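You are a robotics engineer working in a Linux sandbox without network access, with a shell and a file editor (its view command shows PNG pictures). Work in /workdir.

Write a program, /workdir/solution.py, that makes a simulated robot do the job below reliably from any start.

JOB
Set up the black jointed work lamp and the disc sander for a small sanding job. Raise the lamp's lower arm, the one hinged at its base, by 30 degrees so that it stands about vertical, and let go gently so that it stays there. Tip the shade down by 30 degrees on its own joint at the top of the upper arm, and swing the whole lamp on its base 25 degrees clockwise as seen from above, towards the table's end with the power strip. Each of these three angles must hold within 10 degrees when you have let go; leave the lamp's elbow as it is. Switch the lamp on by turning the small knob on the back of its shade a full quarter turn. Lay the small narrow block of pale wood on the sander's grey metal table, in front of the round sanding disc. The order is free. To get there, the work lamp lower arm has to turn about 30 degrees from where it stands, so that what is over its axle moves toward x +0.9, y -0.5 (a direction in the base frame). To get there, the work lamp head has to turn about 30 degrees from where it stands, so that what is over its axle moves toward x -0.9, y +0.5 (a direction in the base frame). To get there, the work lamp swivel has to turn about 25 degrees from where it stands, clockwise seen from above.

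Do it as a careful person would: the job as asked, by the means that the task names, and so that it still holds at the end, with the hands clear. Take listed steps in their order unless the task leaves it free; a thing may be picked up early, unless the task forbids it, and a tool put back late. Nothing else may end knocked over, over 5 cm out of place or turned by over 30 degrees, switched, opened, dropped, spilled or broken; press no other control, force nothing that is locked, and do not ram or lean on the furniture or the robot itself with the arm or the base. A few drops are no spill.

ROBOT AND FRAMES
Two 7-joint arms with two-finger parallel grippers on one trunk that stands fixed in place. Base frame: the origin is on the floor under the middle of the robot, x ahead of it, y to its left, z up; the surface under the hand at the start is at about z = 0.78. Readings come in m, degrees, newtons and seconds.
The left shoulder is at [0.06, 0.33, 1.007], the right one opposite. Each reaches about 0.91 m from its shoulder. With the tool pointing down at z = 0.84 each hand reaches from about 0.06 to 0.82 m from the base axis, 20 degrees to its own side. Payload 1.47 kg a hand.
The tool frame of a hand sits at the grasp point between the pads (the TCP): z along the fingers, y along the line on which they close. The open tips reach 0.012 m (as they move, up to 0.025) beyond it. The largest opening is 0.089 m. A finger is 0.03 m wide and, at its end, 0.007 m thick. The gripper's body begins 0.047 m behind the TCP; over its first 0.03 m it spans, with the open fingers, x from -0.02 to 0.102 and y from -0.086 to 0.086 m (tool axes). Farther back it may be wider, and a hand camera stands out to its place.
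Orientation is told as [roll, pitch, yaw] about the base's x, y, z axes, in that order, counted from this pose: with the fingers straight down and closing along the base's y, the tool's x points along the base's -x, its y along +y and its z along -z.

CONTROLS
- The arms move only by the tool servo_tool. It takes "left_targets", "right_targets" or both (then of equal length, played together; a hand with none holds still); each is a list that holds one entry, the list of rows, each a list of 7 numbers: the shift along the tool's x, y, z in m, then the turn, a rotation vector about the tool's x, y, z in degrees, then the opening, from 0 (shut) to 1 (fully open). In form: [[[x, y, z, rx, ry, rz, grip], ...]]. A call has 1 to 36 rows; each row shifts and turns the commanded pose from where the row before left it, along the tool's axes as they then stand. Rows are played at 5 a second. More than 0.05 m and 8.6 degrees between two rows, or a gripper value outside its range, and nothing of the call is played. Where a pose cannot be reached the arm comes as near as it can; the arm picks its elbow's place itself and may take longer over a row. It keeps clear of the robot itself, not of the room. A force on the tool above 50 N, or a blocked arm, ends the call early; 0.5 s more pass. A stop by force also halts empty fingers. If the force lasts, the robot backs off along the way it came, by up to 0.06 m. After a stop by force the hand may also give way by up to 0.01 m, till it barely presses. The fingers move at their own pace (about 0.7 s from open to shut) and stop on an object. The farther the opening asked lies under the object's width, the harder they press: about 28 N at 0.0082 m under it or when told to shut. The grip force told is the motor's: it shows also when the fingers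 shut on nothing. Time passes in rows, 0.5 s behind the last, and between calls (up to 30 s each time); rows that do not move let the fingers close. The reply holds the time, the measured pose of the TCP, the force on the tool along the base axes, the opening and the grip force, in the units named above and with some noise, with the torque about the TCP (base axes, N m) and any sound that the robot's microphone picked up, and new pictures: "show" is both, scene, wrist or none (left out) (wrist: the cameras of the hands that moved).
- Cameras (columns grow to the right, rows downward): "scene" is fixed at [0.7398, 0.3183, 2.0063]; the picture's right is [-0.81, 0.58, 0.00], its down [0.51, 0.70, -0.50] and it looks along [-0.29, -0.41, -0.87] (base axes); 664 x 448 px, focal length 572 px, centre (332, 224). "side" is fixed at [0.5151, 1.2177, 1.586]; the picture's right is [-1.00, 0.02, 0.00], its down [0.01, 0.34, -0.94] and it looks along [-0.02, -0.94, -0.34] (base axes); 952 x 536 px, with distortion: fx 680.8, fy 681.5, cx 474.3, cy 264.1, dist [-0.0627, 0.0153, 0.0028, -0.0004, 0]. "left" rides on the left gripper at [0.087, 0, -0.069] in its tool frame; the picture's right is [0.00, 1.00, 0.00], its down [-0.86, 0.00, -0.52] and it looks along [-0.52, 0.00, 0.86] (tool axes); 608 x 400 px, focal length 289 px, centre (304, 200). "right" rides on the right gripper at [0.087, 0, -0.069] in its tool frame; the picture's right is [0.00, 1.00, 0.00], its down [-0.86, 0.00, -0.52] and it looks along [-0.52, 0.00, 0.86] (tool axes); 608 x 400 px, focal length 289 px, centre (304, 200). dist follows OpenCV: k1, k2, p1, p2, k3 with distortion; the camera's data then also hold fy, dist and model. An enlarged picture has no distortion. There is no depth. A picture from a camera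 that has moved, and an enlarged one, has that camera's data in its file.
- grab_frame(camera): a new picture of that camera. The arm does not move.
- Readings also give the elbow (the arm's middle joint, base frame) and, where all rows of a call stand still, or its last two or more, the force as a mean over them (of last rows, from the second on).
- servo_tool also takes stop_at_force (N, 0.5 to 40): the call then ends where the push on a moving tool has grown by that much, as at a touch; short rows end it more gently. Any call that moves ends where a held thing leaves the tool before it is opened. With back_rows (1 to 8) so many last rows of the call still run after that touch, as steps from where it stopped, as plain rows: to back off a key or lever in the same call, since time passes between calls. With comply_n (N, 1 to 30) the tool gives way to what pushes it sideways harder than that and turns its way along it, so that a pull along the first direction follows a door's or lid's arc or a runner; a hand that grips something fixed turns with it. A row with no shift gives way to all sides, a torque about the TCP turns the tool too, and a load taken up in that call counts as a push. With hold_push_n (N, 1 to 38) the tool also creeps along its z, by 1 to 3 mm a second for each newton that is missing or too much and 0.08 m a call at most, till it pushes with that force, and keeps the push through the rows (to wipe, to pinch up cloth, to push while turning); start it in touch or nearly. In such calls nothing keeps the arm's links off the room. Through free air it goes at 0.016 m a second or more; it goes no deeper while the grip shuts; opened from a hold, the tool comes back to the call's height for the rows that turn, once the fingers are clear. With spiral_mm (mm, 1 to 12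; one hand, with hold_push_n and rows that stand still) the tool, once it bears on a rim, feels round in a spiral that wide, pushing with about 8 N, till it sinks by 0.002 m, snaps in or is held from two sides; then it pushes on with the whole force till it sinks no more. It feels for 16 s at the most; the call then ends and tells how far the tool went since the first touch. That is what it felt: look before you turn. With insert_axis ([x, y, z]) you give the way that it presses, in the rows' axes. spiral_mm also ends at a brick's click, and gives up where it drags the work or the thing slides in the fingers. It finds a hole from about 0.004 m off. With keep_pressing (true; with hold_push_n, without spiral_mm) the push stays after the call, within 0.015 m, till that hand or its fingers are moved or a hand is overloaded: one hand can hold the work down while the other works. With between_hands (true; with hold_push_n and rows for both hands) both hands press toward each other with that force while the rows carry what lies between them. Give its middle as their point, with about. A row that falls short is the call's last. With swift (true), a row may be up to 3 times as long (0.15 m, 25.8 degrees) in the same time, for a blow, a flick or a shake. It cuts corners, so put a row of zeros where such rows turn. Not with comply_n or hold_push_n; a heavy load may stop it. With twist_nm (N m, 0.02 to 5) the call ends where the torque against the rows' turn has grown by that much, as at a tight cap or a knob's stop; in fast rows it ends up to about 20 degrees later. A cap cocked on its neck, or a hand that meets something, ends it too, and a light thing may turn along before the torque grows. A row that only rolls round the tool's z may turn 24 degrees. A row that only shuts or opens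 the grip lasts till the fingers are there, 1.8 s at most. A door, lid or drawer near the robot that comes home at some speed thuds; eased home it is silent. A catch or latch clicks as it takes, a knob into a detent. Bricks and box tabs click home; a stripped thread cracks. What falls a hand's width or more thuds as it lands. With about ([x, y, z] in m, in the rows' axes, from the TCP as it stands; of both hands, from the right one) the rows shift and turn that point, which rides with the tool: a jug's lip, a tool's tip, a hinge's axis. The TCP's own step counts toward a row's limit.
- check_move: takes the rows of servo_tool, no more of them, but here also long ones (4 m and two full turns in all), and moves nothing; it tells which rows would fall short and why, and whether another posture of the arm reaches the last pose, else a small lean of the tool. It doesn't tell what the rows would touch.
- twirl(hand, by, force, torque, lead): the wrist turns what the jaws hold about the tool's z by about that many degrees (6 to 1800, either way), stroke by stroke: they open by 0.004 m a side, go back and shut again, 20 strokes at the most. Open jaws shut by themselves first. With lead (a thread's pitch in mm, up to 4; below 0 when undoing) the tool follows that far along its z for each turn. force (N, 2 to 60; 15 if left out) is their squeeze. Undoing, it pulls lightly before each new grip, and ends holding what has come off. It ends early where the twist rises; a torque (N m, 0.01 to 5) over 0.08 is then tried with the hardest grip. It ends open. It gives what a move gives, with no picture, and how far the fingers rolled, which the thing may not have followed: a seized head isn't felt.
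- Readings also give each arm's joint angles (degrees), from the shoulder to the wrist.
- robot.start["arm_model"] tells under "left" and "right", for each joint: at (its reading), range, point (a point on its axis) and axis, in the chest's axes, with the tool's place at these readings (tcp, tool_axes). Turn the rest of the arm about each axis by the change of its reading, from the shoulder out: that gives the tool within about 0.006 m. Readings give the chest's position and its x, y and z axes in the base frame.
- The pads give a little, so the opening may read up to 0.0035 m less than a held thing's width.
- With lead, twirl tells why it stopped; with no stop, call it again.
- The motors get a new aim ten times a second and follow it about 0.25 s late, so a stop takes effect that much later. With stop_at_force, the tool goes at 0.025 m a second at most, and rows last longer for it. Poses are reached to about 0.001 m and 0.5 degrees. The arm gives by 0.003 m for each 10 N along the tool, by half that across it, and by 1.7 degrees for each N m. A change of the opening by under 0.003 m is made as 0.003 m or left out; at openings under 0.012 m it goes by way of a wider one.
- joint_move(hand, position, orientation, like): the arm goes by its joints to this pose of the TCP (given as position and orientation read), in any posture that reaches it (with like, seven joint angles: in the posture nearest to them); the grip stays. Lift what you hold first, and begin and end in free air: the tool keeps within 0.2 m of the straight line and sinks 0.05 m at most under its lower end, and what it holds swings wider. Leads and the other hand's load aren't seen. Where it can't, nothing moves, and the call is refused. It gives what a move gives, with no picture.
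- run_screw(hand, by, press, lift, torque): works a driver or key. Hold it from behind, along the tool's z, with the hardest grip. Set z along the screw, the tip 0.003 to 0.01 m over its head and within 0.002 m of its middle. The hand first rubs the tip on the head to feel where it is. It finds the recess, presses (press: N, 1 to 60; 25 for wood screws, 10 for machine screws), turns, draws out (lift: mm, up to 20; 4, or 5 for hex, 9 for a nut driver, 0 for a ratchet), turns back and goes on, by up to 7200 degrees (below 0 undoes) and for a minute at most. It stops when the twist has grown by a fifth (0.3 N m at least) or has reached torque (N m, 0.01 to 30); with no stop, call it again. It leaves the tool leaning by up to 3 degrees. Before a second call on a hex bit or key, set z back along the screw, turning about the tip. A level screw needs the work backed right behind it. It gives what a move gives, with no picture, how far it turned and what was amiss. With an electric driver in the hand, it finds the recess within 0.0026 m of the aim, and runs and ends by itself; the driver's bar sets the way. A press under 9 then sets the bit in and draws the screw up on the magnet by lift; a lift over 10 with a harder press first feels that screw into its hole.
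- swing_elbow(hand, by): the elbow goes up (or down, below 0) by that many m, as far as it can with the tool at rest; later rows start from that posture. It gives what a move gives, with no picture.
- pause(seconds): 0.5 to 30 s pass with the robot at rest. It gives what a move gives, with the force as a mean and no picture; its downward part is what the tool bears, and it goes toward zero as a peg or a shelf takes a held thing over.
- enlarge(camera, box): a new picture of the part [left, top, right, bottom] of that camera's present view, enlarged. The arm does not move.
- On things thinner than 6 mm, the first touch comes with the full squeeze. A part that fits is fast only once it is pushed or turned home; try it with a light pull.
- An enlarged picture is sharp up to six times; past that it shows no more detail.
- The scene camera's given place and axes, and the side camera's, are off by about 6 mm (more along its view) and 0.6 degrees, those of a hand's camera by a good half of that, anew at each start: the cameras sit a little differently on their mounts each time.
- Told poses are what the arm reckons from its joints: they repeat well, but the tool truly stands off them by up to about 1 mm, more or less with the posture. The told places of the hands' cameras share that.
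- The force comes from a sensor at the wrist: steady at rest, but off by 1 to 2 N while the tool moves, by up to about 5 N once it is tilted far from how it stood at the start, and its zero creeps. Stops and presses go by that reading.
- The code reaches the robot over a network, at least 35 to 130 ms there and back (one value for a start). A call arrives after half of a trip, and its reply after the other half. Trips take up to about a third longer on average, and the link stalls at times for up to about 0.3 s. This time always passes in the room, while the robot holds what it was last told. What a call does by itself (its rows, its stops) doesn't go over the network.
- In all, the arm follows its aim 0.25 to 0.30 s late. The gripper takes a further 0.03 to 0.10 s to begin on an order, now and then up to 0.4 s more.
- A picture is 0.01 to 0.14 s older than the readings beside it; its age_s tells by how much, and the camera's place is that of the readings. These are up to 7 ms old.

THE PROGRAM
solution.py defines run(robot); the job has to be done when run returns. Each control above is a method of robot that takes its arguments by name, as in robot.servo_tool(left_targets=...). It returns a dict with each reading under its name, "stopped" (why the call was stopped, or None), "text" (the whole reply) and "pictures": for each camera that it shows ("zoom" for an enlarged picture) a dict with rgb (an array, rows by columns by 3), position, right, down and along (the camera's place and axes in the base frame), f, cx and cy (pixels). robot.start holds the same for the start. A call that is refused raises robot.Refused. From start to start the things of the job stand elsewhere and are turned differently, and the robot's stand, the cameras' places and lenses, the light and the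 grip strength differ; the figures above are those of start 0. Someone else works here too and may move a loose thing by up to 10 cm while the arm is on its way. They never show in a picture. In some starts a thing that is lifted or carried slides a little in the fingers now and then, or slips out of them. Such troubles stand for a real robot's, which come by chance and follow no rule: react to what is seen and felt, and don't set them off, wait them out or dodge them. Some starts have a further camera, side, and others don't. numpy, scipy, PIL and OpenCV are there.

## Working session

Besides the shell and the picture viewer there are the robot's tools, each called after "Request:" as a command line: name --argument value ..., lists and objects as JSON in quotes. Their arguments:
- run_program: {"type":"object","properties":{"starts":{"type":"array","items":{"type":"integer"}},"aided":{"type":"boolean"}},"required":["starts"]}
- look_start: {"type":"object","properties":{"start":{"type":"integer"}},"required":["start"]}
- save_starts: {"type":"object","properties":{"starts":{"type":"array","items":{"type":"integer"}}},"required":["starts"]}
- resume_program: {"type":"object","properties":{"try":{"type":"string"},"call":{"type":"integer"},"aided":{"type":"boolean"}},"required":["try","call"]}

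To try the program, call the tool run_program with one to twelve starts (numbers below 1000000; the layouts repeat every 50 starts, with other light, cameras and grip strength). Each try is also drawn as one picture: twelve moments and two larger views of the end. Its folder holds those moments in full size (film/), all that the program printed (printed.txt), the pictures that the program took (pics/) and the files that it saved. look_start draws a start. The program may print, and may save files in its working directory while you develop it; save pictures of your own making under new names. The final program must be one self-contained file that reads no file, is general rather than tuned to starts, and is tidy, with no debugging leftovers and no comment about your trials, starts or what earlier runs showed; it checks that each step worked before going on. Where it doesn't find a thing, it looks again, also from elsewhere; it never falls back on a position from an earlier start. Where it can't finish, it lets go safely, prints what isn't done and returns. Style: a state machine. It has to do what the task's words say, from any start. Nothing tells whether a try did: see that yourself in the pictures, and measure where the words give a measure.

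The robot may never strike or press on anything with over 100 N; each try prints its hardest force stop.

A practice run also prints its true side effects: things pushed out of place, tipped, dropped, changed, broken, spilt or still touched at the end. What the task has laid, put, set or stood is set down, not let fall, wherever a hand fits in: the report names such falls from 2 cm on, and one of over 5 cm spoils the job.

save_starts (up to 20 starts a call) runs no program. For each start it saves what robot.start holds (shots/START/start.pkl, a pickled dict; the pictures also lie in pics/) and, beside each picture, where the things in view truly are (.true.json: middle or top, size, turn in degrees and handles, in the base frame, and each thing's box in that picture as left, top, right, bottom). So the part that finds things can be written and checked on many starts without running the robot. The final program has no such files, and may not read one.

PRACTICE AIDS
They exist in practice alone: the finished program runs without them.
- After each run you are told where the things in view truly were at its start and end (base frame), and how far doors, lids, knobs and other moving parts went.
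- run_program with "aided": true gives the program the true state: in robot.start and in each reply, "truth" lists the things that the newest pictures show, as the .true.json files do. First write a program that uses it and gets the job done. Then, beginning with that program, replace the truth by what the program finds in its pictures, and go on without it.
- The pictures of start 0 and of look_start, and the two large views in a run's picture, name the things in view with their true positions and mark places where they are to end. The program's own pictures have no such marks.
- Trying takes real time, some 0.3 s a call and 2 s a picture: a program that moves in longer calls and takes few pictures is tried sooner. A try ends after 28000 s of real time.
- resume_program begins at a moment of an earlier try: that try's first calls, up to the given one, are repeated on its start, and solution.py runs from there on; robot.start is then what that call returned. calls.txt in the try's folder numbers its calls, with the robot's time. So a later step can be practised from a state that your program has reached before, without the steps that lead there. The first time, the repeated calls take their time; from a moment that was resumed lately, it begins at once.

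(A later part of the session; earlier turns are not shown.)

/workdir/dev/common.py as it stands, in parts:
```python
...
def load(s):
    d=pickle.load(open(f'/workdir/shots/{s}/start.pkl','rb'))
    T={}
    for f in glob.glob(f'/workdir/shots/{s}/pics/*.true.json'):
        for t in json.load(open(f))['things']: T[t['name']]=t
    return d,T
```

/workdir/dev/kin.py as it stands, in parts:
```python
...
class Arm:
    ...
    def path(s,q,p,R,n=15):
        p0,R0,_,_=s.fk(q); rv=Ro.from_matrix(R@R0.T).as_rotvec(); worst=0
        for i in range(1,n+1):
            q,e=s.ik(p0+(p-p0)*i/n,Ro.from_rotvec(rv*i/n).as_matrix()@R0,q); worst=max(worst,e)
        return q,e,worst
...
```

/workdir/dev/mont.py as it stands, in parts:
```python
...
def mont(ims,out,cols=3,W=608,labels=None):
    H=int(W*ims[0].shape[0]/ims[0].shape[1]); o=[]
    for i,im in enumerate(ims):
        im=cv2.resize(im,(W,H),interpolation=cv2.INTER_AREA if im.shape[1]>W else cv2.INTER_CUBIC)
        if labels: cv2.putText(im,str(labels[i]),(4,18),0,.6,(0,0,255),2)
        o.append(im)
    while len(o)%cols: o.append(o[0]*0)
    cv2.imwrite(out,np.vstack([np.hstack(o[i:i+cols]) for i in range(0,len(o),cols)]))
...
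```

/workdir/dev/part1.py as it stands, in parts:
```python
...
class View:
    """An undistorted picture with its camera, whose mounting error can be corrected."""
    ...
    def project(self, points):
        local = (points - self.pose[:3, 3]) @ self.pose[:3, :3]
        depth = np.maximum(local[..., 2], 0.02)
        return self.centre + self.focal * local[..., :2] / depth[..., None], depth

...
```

```bash
cd /workdir; ls runs/011_start10/pics runs/011_start10/film runs/010_start0/pics; cat dev/mont.py dev/crop.py dev/common.py; cat dev/t2.py | head -60
```

```text
runs/010_start0/pics:
000_left.json
000_left.png
000_right.json
000_right.png
000_scene.json
000_scene.png
000_side.json
000_side.png
001_left.json
001_left.png
002_right.json
002_right.png
003_scene.json
003_scene.png
004_side.json
004_side.png
008_left.json
008_left.png
012_left.json
012_left.png
033_scene.json
033_scene.png
034_side.json
034_side.png
035_right.json
035_right.png
040_right.json
040_right.png
058_scene.json
058_scene.png
059_side.json
059_side.png
060_left.json
060_left.png
066_scene.json
066_scene.png
067_side.json
067_side.png
068_left.json
068_left.png
081_scene.json
081_scene.png
082_side.json
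082_side.png
083_left.json
083_left.png
086_scene.json
086_scene.png
087_side.json
087_side.png
088_left.json
088_left.png
095_scene.json
095_scene.png
096_side.json
096_side.png
097_left.json
097_left.png
098_right.json
098_right.png
114_right.json
114_right.png
127_right.json
127_right.png
130_right.json
130_right.png
154_right.json
154_right.png

runs/011_start10/film:
00_0s.png
01_20s.png
02_37s.png
03_58s.png
04_78s.png
05_95s.png
06_110s.png
07_135s.png
08_159s.png
09_199s.png
10_235s.png
11_279s.png

runs/011_start10/pics:
000_left.json
000_left.png
000_right.json
000_right.png
000_scene.json
000_scene.png
000_side.json
000_side.png
001_left.json
001_left.png
002_right.json
002_right.png
003_scene.json
003_scene.png
004_side.json
004_side.png
008_left.json
008_left.png
012_left.json
012_left.png
030_scene.json
030_scene.png
031_side.json
031_side.png
032_right.json
032_right.png
037_right.json
037_right.png
056_scene.json
056_scene.png
057_side.json
057_side.png
058_left.json
058_left.png
064_scene.json
064_scene.png
065_side.json
065_side.png
066_left.json
066_left.png
079_scene.json
079_scene.png
080_side.json
080_side.png
081_left.json
081_left.png
085_scene.json
085_scene.png
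086_side.json
086_side.png
087_left.json
087_left.png
091_scene.json
091_scene.png
092_side.json
092_side.png
093_left.json
093_left.png
100_scene.json
100_scene.png
101_side.json
101_side.png
102_left.json
102_left.png
103_right.json
103_right.png
119_right.json
119_right.png
129_right.json
129_right.png
133_right.json
133_right.png
166_right.json
166_right.png
171_right.json
171_right.png
175_right.json
175_right.png
193_right.json
193_right.png
201_right.json
201_right.png
207_right.json
207_right.png
216_right.json
216_right.png
224_right.json
224_right.png
import cv2,sys,numpy as np,os
def mont(ims,out,cols=3,W=608,labels=None):
    H=int(W*ims[0].shape[0]/ims[0].shape[1]); o=[]
    for i,im in enumerate(ims):
        im=cv2.resize(im,(W,H),interpolation=cv2.INTER_AREA if im.shape[1]>W else cv2.INTER_CUBIC)
        if labels: cv2.putText(im,str(labels[i]),(4,18),0,.6,(0,0,255),2)
        o.append(im)
    while len(o)%cols: o.append(o[0]*0)
    cv2.imwrite(out,np.vstack([np.hstack(o[i:i+cols]) for i in range(0,len(o),cols)]))
if __name__=='__main__':
    fs=sys.argv[3:]
    mont([cv2.imread(f) for f in fs],'/workdir/dev/a.jpg',int(sys.argv[1]),int(sys.argv[2]),['/'.join(f.split('/')[-3::2])[:-4] for f in fs])
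import cv2,numpy as np
def crop(f,box,S=3,step=20,gamma=.75,im=None):
    im=cv2.imread(f) if im is None else im; x0,y0,x1,y1=box
    im=cv2.resize(im[y0:y1,x0:x1],None,fx=S,fy=S,interpolation=cv2.INTER_CUBIC); im=(255*(im/255.)**gamma).astype(np.uint8)
    for x in range(-(-x0//step)*step,x1,step):
        cv2.putText(im,str(x),(int((x-x0)*S)-10,10),0,.35,(0,0,255),1)
        for y in range(-(-y0//step)*step,y1,step): cv2.circle(im,(int((x-x0)*S),int((y-y0)*S)),1,(0,0,255),-1)
    for y in range(-(-y0//step)*step,y1,step): cv2.putText(im,str(y),(0,int((y-y0)*S)+4),0,.35,(0,0,255),1)
    return im
def side(ims,out='/workdir/dev/a.jpg'):
    H=max(i.shape[0] for i in ims); cv2.imwrite(out,np.hstack([np.pad(i,((0,H-i.shape[0]),(0,4),(0,0))) for i in ims]),[1,92])
import pickle, json, glob, numpy as np, cv2
def load(s):
    d=pickle.load(open(f'/workdir/shots/{s}/start.pkl','rb'))
    T={}
    for f in glob.glob(f'/workdir/shots/{s}/pics/*.true.json'):
        for t in json.load(open(f))['things']: T[t['name']]=t
    return d,T
import sys,time; sys.path.insert(0,'/workdir/dev')
from part1 import *
from common import load
from mont import mont
np.set_printoptions(precision=4,suppress=True,linewidth=170)
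def draw(view,shape,state,S=3,h=None):
    view_im=np.clip(view.colour-12,0,255).astype(np.uint8)[...,::-1]; m=outline(shape,shape.points(state),view,3)
    im=cv2.resize(view_im,None,fx=S,fy=S,interpolation=cv2.INTER_CUBIC)
    for p in m.pixel: cv2.circle(im,tuple(np.round(((p+.5)*S-.5)*8).astype(int)),10,(0,0,255),-1,cv2.LINE_AA,3)
    if h and len(m.pixel):
        c=(m.pixel.mean(0)*S).astype(int)+h*S*2; im=np.pad(im,((h*S*2,)*2,(h*S*2,)*2,(0,0)))[c[1]-h*S:c[1]+h*S,c[0]-int(h*S*1.3):c[0]+int(h*S*1.3)]
    return np.ascontiguousarray(im)
def fitshape(build,P,data,reach):
    keys=list(P)
    for it,rc in enumerate(reach):
        sh=build(**P); ds=[build(**{**P,k:P[k]+1e-5}) for k in keys]; n=len(keys); H=np.eye(n)/.01**2; g=np.zeros(n); res=[]
        for views,state,mt in data:
            if not mt: 
                k=Track(sh,state,[1e-4]*len(state)); k.observe(views,.006); mt.append(k.mounts.copy())
            Hs=np.zeros((n+24,n+24)); gs=np.zeros(n+24); Hs[n:,n:]=np.diag(MOUNT_SPREAD**-2.); gs[n:]=-mt[0]/MOUNT_SPREAD**2
            k=Track(sh,state,[1e-4]*len(state)); k.vector[k.size:]=mt[0]
            for v in views:
                v.correct(mt[0]); m=outline(sh,sh.points(state),v)
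                if len(m.first)<8: continue
                off,w=match(sh,m,v,rc); J=np.column_stack([((v.project(between(d.points(state),m))[0]-m.pixel)*m.normal).sum(1)/1e-5 for d in ds]+[k._slopes(m,v)[:,k.size:]])
                res.append(np.sqrt((w*off**2).sum()/w.sum())); w=w/np.maximum(.7,.0007*v.focal/m.depth)**2*min(1,100/len(w))
                Hs+=J.T@(J*w[:,None]); gs+=J.T@(w*off)
            Ci=np.linalg.inv(Hs[n:,n:]); H+=Hs[:n,:n]-Hs[:n,n:]@Ci@Hs[n:,:n]; g+=gs[:n]-Hs[:n,n:]@Ci@gs[n:]; mt[1:]=[Ci,Hs[n:,:n],gs[n:]]
        d=np.linalg.solve(H,g)
        for views,state,mt in data: mt[0]=mt[0]+mt[1]@(mt[3]-mt[2]@d)
        P={k:P[k]+d[i] for i,k in enumerate(keys)}
    print({k:round(float(v),4) for k,v in P.items()},np.mean(res)); M=np.array([mt[0] for _,_,mt in data]); print(M.mean(0).reshape(4,6),M.std(0).reshape(4,6),sep='\n'); return P
if __name__=='__main__':
    D=[load(s) for s in range(20)]
    def sander(ox,oy,oz,**k):
        s=sander_shape(**k); return Shape([p._replace(points=np.array(p.points)+[ox,oy,oz]) for p in s.parts],s.contrast)
    data=[([View(n,d['pictures'][n],.0888 if n=='left' else None) for n in ('left','side')],np.r_[np.array(T['work lamp swivel']['pivot'])+[-.431,.338,.093],0],[]) for d,T in D]
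    P=fitshape(sander,dict(ox=0,oy=0,oz=0,a=.058,b=.1,s0=-.008,s1=.008,dx=.063,dy=.012,dz=.04,r=.095),data,[.008]*6+[.004]*4+[.002]*4+[.001]*4)
    ims=[]
    for i in (0,4,9):
        for v in data[i][0]: v.correct(data[i][2][0]); ims.append(draw(v,sander(**P),data[i][1],h=90))
    data=[([View(n,d['pictures'][n],.0888 if n=='right' else None) for n in ('right',)],np.r_[T['wood scrap']['centre'][:2],.78,T['wood scrap']['yaw']],[]) for d,T in D]
    for sg in (1,-1):
        for x in data: x[2].clear()
        P=fitshape(block_shape,dict(c0=.03+sg*.0075,c1=.03-sg*.0075,c2=-.03-sg*.0075,c3=-.03+sg*.0075,w=.016,h=.026),data,[.005]*4+[.002]*4+[.001]*4)
    for i in range(6):
        for v in data[i][0]: v.correct(data[i][2][0]); ims.append(draw(v,block_shape(**P),data[i][1],8,h=30))
    mont(ims,'a.jpg',3,480)
```

```bash
cd /workdir; python3 - <<'E'
import sys; sys.path.insert(0,'dev')
from crop import *
import cv2, numpy as np
from mont import mont
fs=['runs/011_start10/pics/193_right.png','runs/011_start10/pics/171_right.png','runs/010_start0/pics/154_right.png','runs/010_start0/pics/114_right.png']
mont([cv2.imread(f) for f in fs],'dev/a.jpg',2,760,[f[5:] for f in fs])
E
```

```text
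(no output)
```

View /workdir/dev/a.jpg

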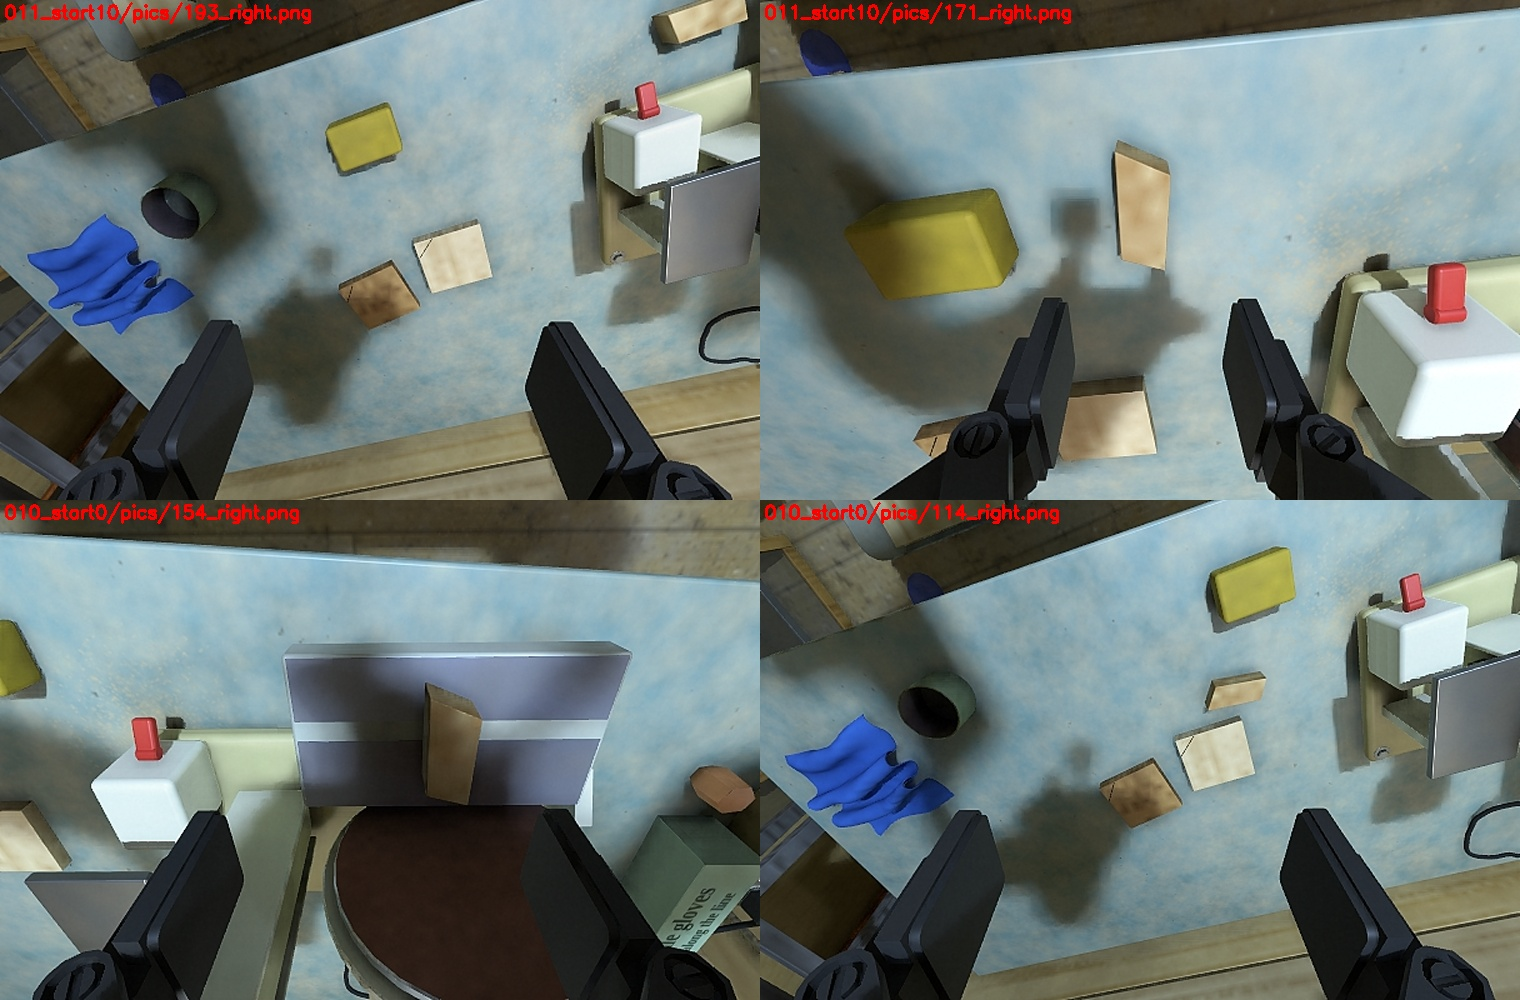

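```bash
cd /workdir; python3 - <<'E'
import sys; sys.path.insert(0,'dev')
from common import load
import numpy as np
for s in range(20):
    d,T=load(s); p=np.array(T['work lamp swivel']['pivot']); 
    print(s,p[:2],'side' in d['pictures'], {k:np.round(np.array(v['centre'])[:2]-p[:2]-[-.431,.338],3).tolist() for k,v in T.items() if k in('wood scrap','belt cleaning block')}, round(T['wood scrap']['yaw']) if 'wood scrap' in T else None)
E
cat > dev/box.py <<'E'
import sys,json; sys.path.insert(0,'/workdir/dev')
from part1 import *
from mont import mont
def pic(f):
    j=json.load(open(f[:-4]+'.json')); j=j.get('camera',j) if isinstance(j.get('camera'),dict) else j
    j['rgb']=cv2.imread(f)[...,::-1].copy(); return j
def drawboxes(f,cam,origin,boxes,S=2):
    v=View(cam,pic(f)); im=np.clip(v.colour-12,0,255).astype(np.uint8)[...,::-1]; im=cv2.resize(im,None,fx=S,fy=S,interpolation=cv2.INTER_CUBIC)
    for i,(a,b) in enumerate(boxes):
        c=np.array(list(product(*zip(a,b))))+origin; col=[(0,0,255),(0,255,0),(255,0,0),(0,255,255),(255,0,255),(255,255,0)][i%6]
        for m in range(8):
            for k in (1,2,4):
                if not m&k:
                    px,dp=v.project(np.linspace(c[m],c[m|k],30)); px=px[dp>.03]
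                    if len(px)>1: cv2.polylines(im,[np.round((px+.5)*S).astype(np.int32)],False,col,1,cv2.LINE_AA)
    return im
E
cat runs/010_start0/pics/154_right.json | head -40
```

```text
0 [ 0.865 -0.19 ] True {'wood scrap': [0.078, -0.404]} 86
1 [ 0.865 -0.14 ] True {'wood scrap': [0.029, -0.605]} 134
2 [ 0.865 -0.14 ] True {'wood scrap': [-0.015, -0.594]} 69
3 [ 0.865 -0.19 ] True {'wood scrap': [0.064, -0.564]} -140
4 [ 0.815 -0.14 ] True {'wood scrap': [-0.005, -0.43]} -58
5 [ 0.865 -0.09 ] True {'wood scrap': [0.1, -0.682], 'belt cleaning block': [-0.034, -0.496]} -97
6 [ 0.865 -0.14 ] True {'wood scrap': [0.067, -0.61]} -114
7 [ 0.865 -0.19 ] True {'wood scrap': [-0.05, -0.559]} -116
8 [ 0.865 -0.09 ] True {'wood scrap': [0.104, -0.697], 'belt cleaning block': [-0.034, -0.494]} -51
9 [ 0.915 -0.24 ] True {'wood scrap': [0.026, -0.398]} -83
10 [ 0.865 -0.24 ] True {'wood scrap': [0.072, -0.55], 'belt cleaning block': [-0.034, -0.504]} 160
11 [ 0.865 -0.19 ] True {'wood scrap': [0.056, -0.721], 'belt cleaning block': [-0.034, -0.442]} -55
12 [ 0.815 -0.19 ] True {'wood scrap': [0.041, -0.673], 'belt cleaning block': [-0.034, -0.489]} 110
13 [ 0.865 -0.19 ] True {'wood scrap': [0.084, -0.651]} -32
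14 [ 0.815 -0.14 ] True {'wood scrap': [0.065, -0.378]} 39
15 [ 0.865 -0.19 ] True {'wood scrap': [0.048, -0.633], 'belt cleaning block': [-0.034, -0.519]} -9
16 [ 0.865 -0.19 ] True {'wood scrap': [-0.028, -0.554]} -46
17 [ 0.865 -0.19 ] True {'wood scrap': [0.066, -0.557], 'belt cleaning block': [-0.034, -0.478]} 91
18 [ 0.865 -0.19 ] True {'wood scrap': [0.04, -0.43]} -53
19 [ 0.865 -0.09 ] True {'wood scrap': [0.066, -0.635], 'belt cleaning block': [-0.034, -0.53]} 30
{"position": [0.3135, 0.105, 1.0735], "right": [0.0036, 1.0, 0.0001], "down": [0.8538, -0.0031, 0.5205], "along": [0.5205, -0.0018, -0.8539], "f": 288.9, "cx": 304.0, "cy": 200.0, "age_s": 0.031}
```

```bash
cd /workdir; python3 - <<'E'
import sys; sys.path.insert(0,'dev')
from box import *
B=[[(-0.135,-0.9,-0.094),(0.5,0.5,-0.093)],
[(0.02,-0.265,-0.093),(0.3,0.115,-0.07)],
[(-0.005, -0.25, -0.07), (0.1, -0.19, -0.008)],
[(-0.058,-0.1,-0.03),(0.058,0.1,0)],
[(0.06, -0.265, -0.1), (0.3, 0.115, 0.062)],
[(0.085, -0.2, -0.1), (0.2, -0.1, 0.245)],[(0.04, -0.165, 0.165), (0.09, -0.148, 0.185)],[(0.06, -0.09, -0.1), (0.3, 0.115, 0.14)]]
ims=[drawboxes('runs/010_start0/pics/154_right.png','right',[.434,.148,.873],B),drawboxes('runs/011_start10/pics/171_right.png','right',[.434,.098,.873],B),drawboxes('runs/010_start0/pics/001_left.png','left',[.434,.148,.873],B)]
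im=drawboxes('runs/010_start0/pics/096_side.png','side',[.434,.148,.873],B,4); H,W=im.shape[:2]
v=View('side',pic('runs/010_start0/pics/096_side.png')); c=(v.project(np.array([.45,.1,.88]))[0]*4).astype(int); print(c,W,H)
y0=min(c[1]-400,H-800); ims.append(im[y0:y0+800,c[0]-608:c[0]+608])
mont(ims,'dev/a.jpg',2,900)
E
```

```text
[1980 1661] 3808 2144
```

View /workdir/dev/a.jpg

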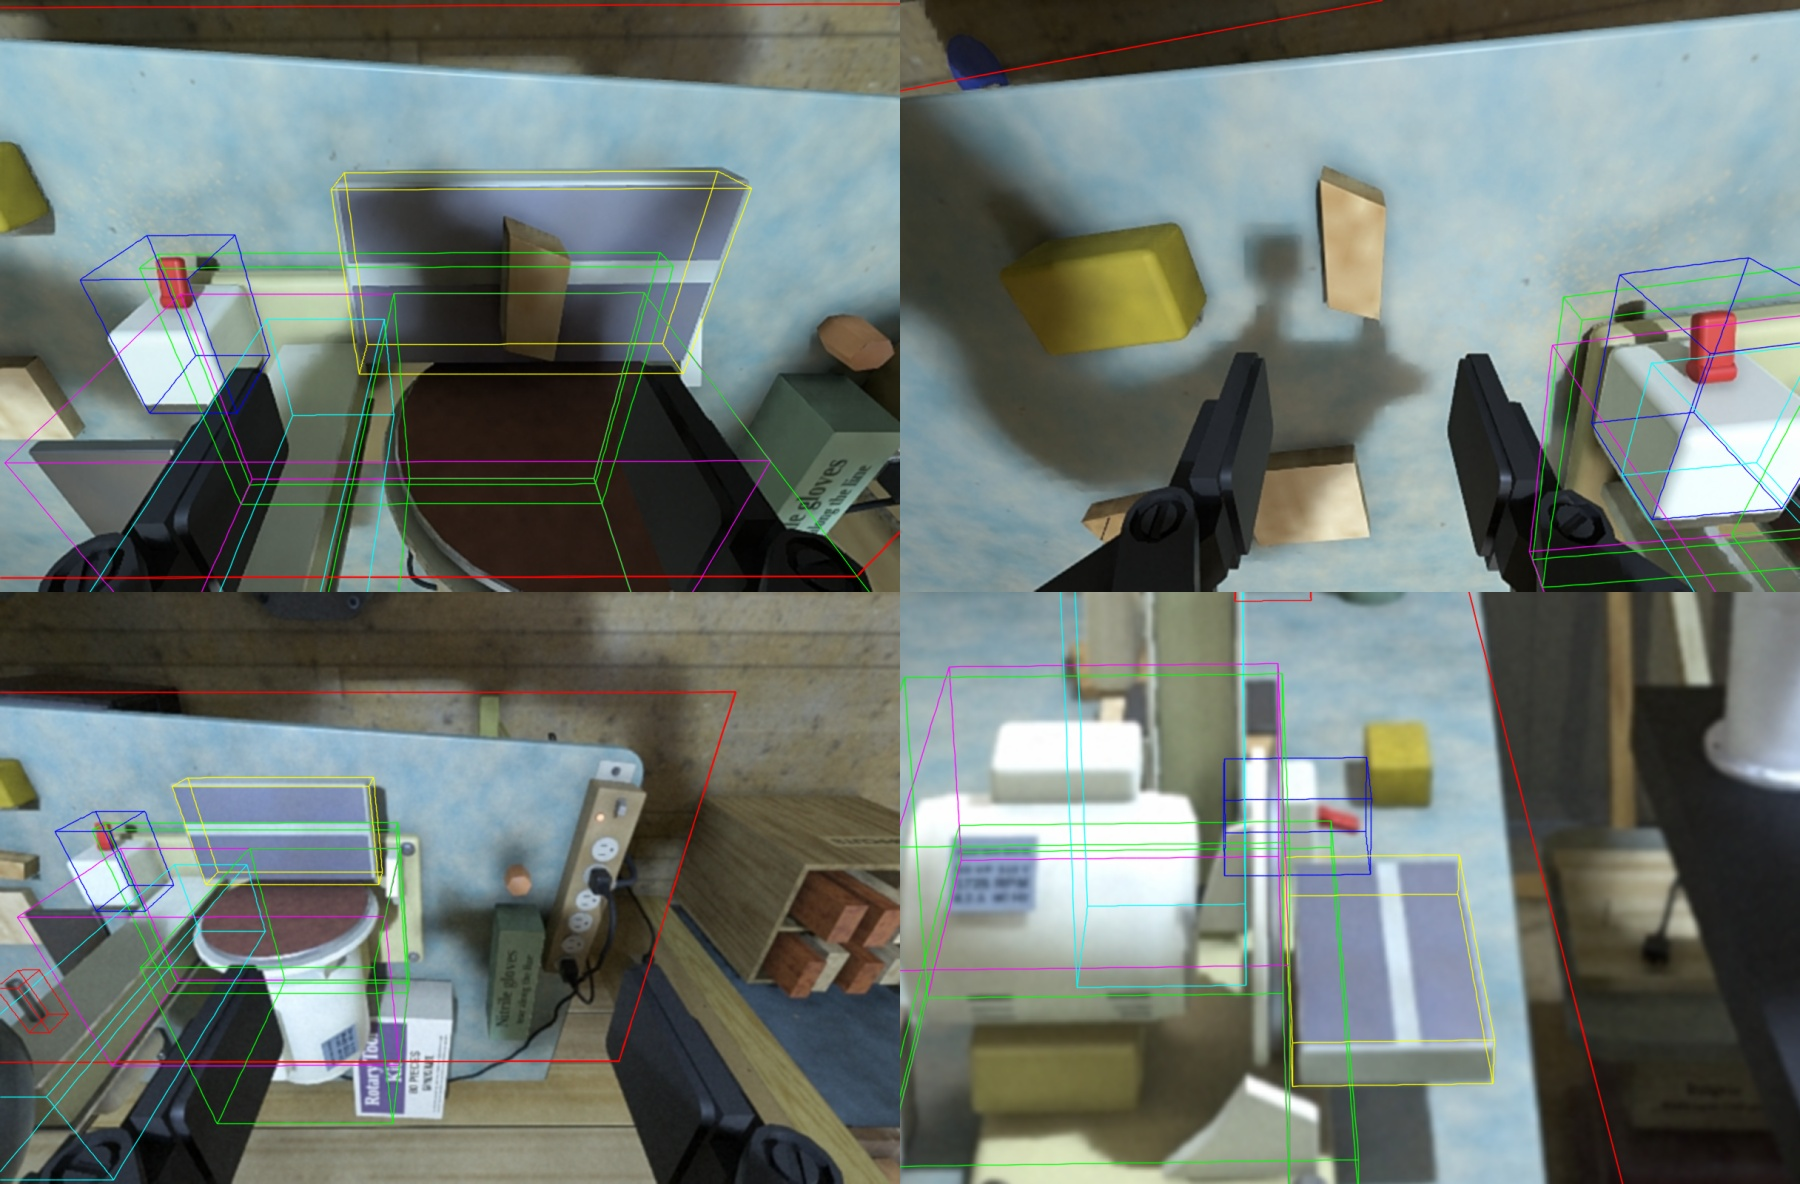

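```bash
cd /workdir; python3 - <<'E'
import sys; sys.path.insert(0,'dev')
from box import *
def bp(f,cam,px,z,o):
    v=View(cam,pic(f)); out=[]
    for p in px:
        d=v.pose[:3,:3]@np.r_[(np.array(p)*608/900-v.centre)/v.focal,1]; out.append(np.round(v.pose[:3,3]+d*(z-v.pose[2,3])/d[2]-o,3).tolist())
    print(out)
bp('runs/010_start0/pics/154_right.png','right',[(0,41),(450,69),(899,97)],.778,[.434,.148,.873])
bp('runs/011_start10/pics/171_right.png','right',[(0,96),(450,53),(899,11)],.778,[.434,.098,.873])
bp('runs/010_start0/pics/001_left.png','left',[(0,708-592),(300,727-592),(620,747-592)],.778,[.434,.148,.873])
print('base front'); bp('runs/010_start0/pics/154_right.png','right',[(225,271),(340,271)],.78,[.434,.148,.873])
bp('runs/011_start10/pics/171_right.png','right',[(690,328),(899,305),(640,560)],.78,[.434,.098,.873])
E
```

```text
[[-0.118, -0.31, -0.095], [-0.103, -0.043, -0.095], [-0.086, 0.241, -0.095]]
[[-0.133, -0.569, -0.095], [-0.118, -0.366, -0.095], [-0.105, -0.181, -0.095]]
[[-0.117, -0.326, -0.095], [-0.097, 0.01, -0.095], [-0.074, 0.386, -0.095]]
base front
[[0.036, -0.218, -0.093], [0.036, -0.128, -0.093]]
[[0.045, -0.246, -0.093], [0.047, -0.129, -0.093], [0.304, -0.257, -0.093]]
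```

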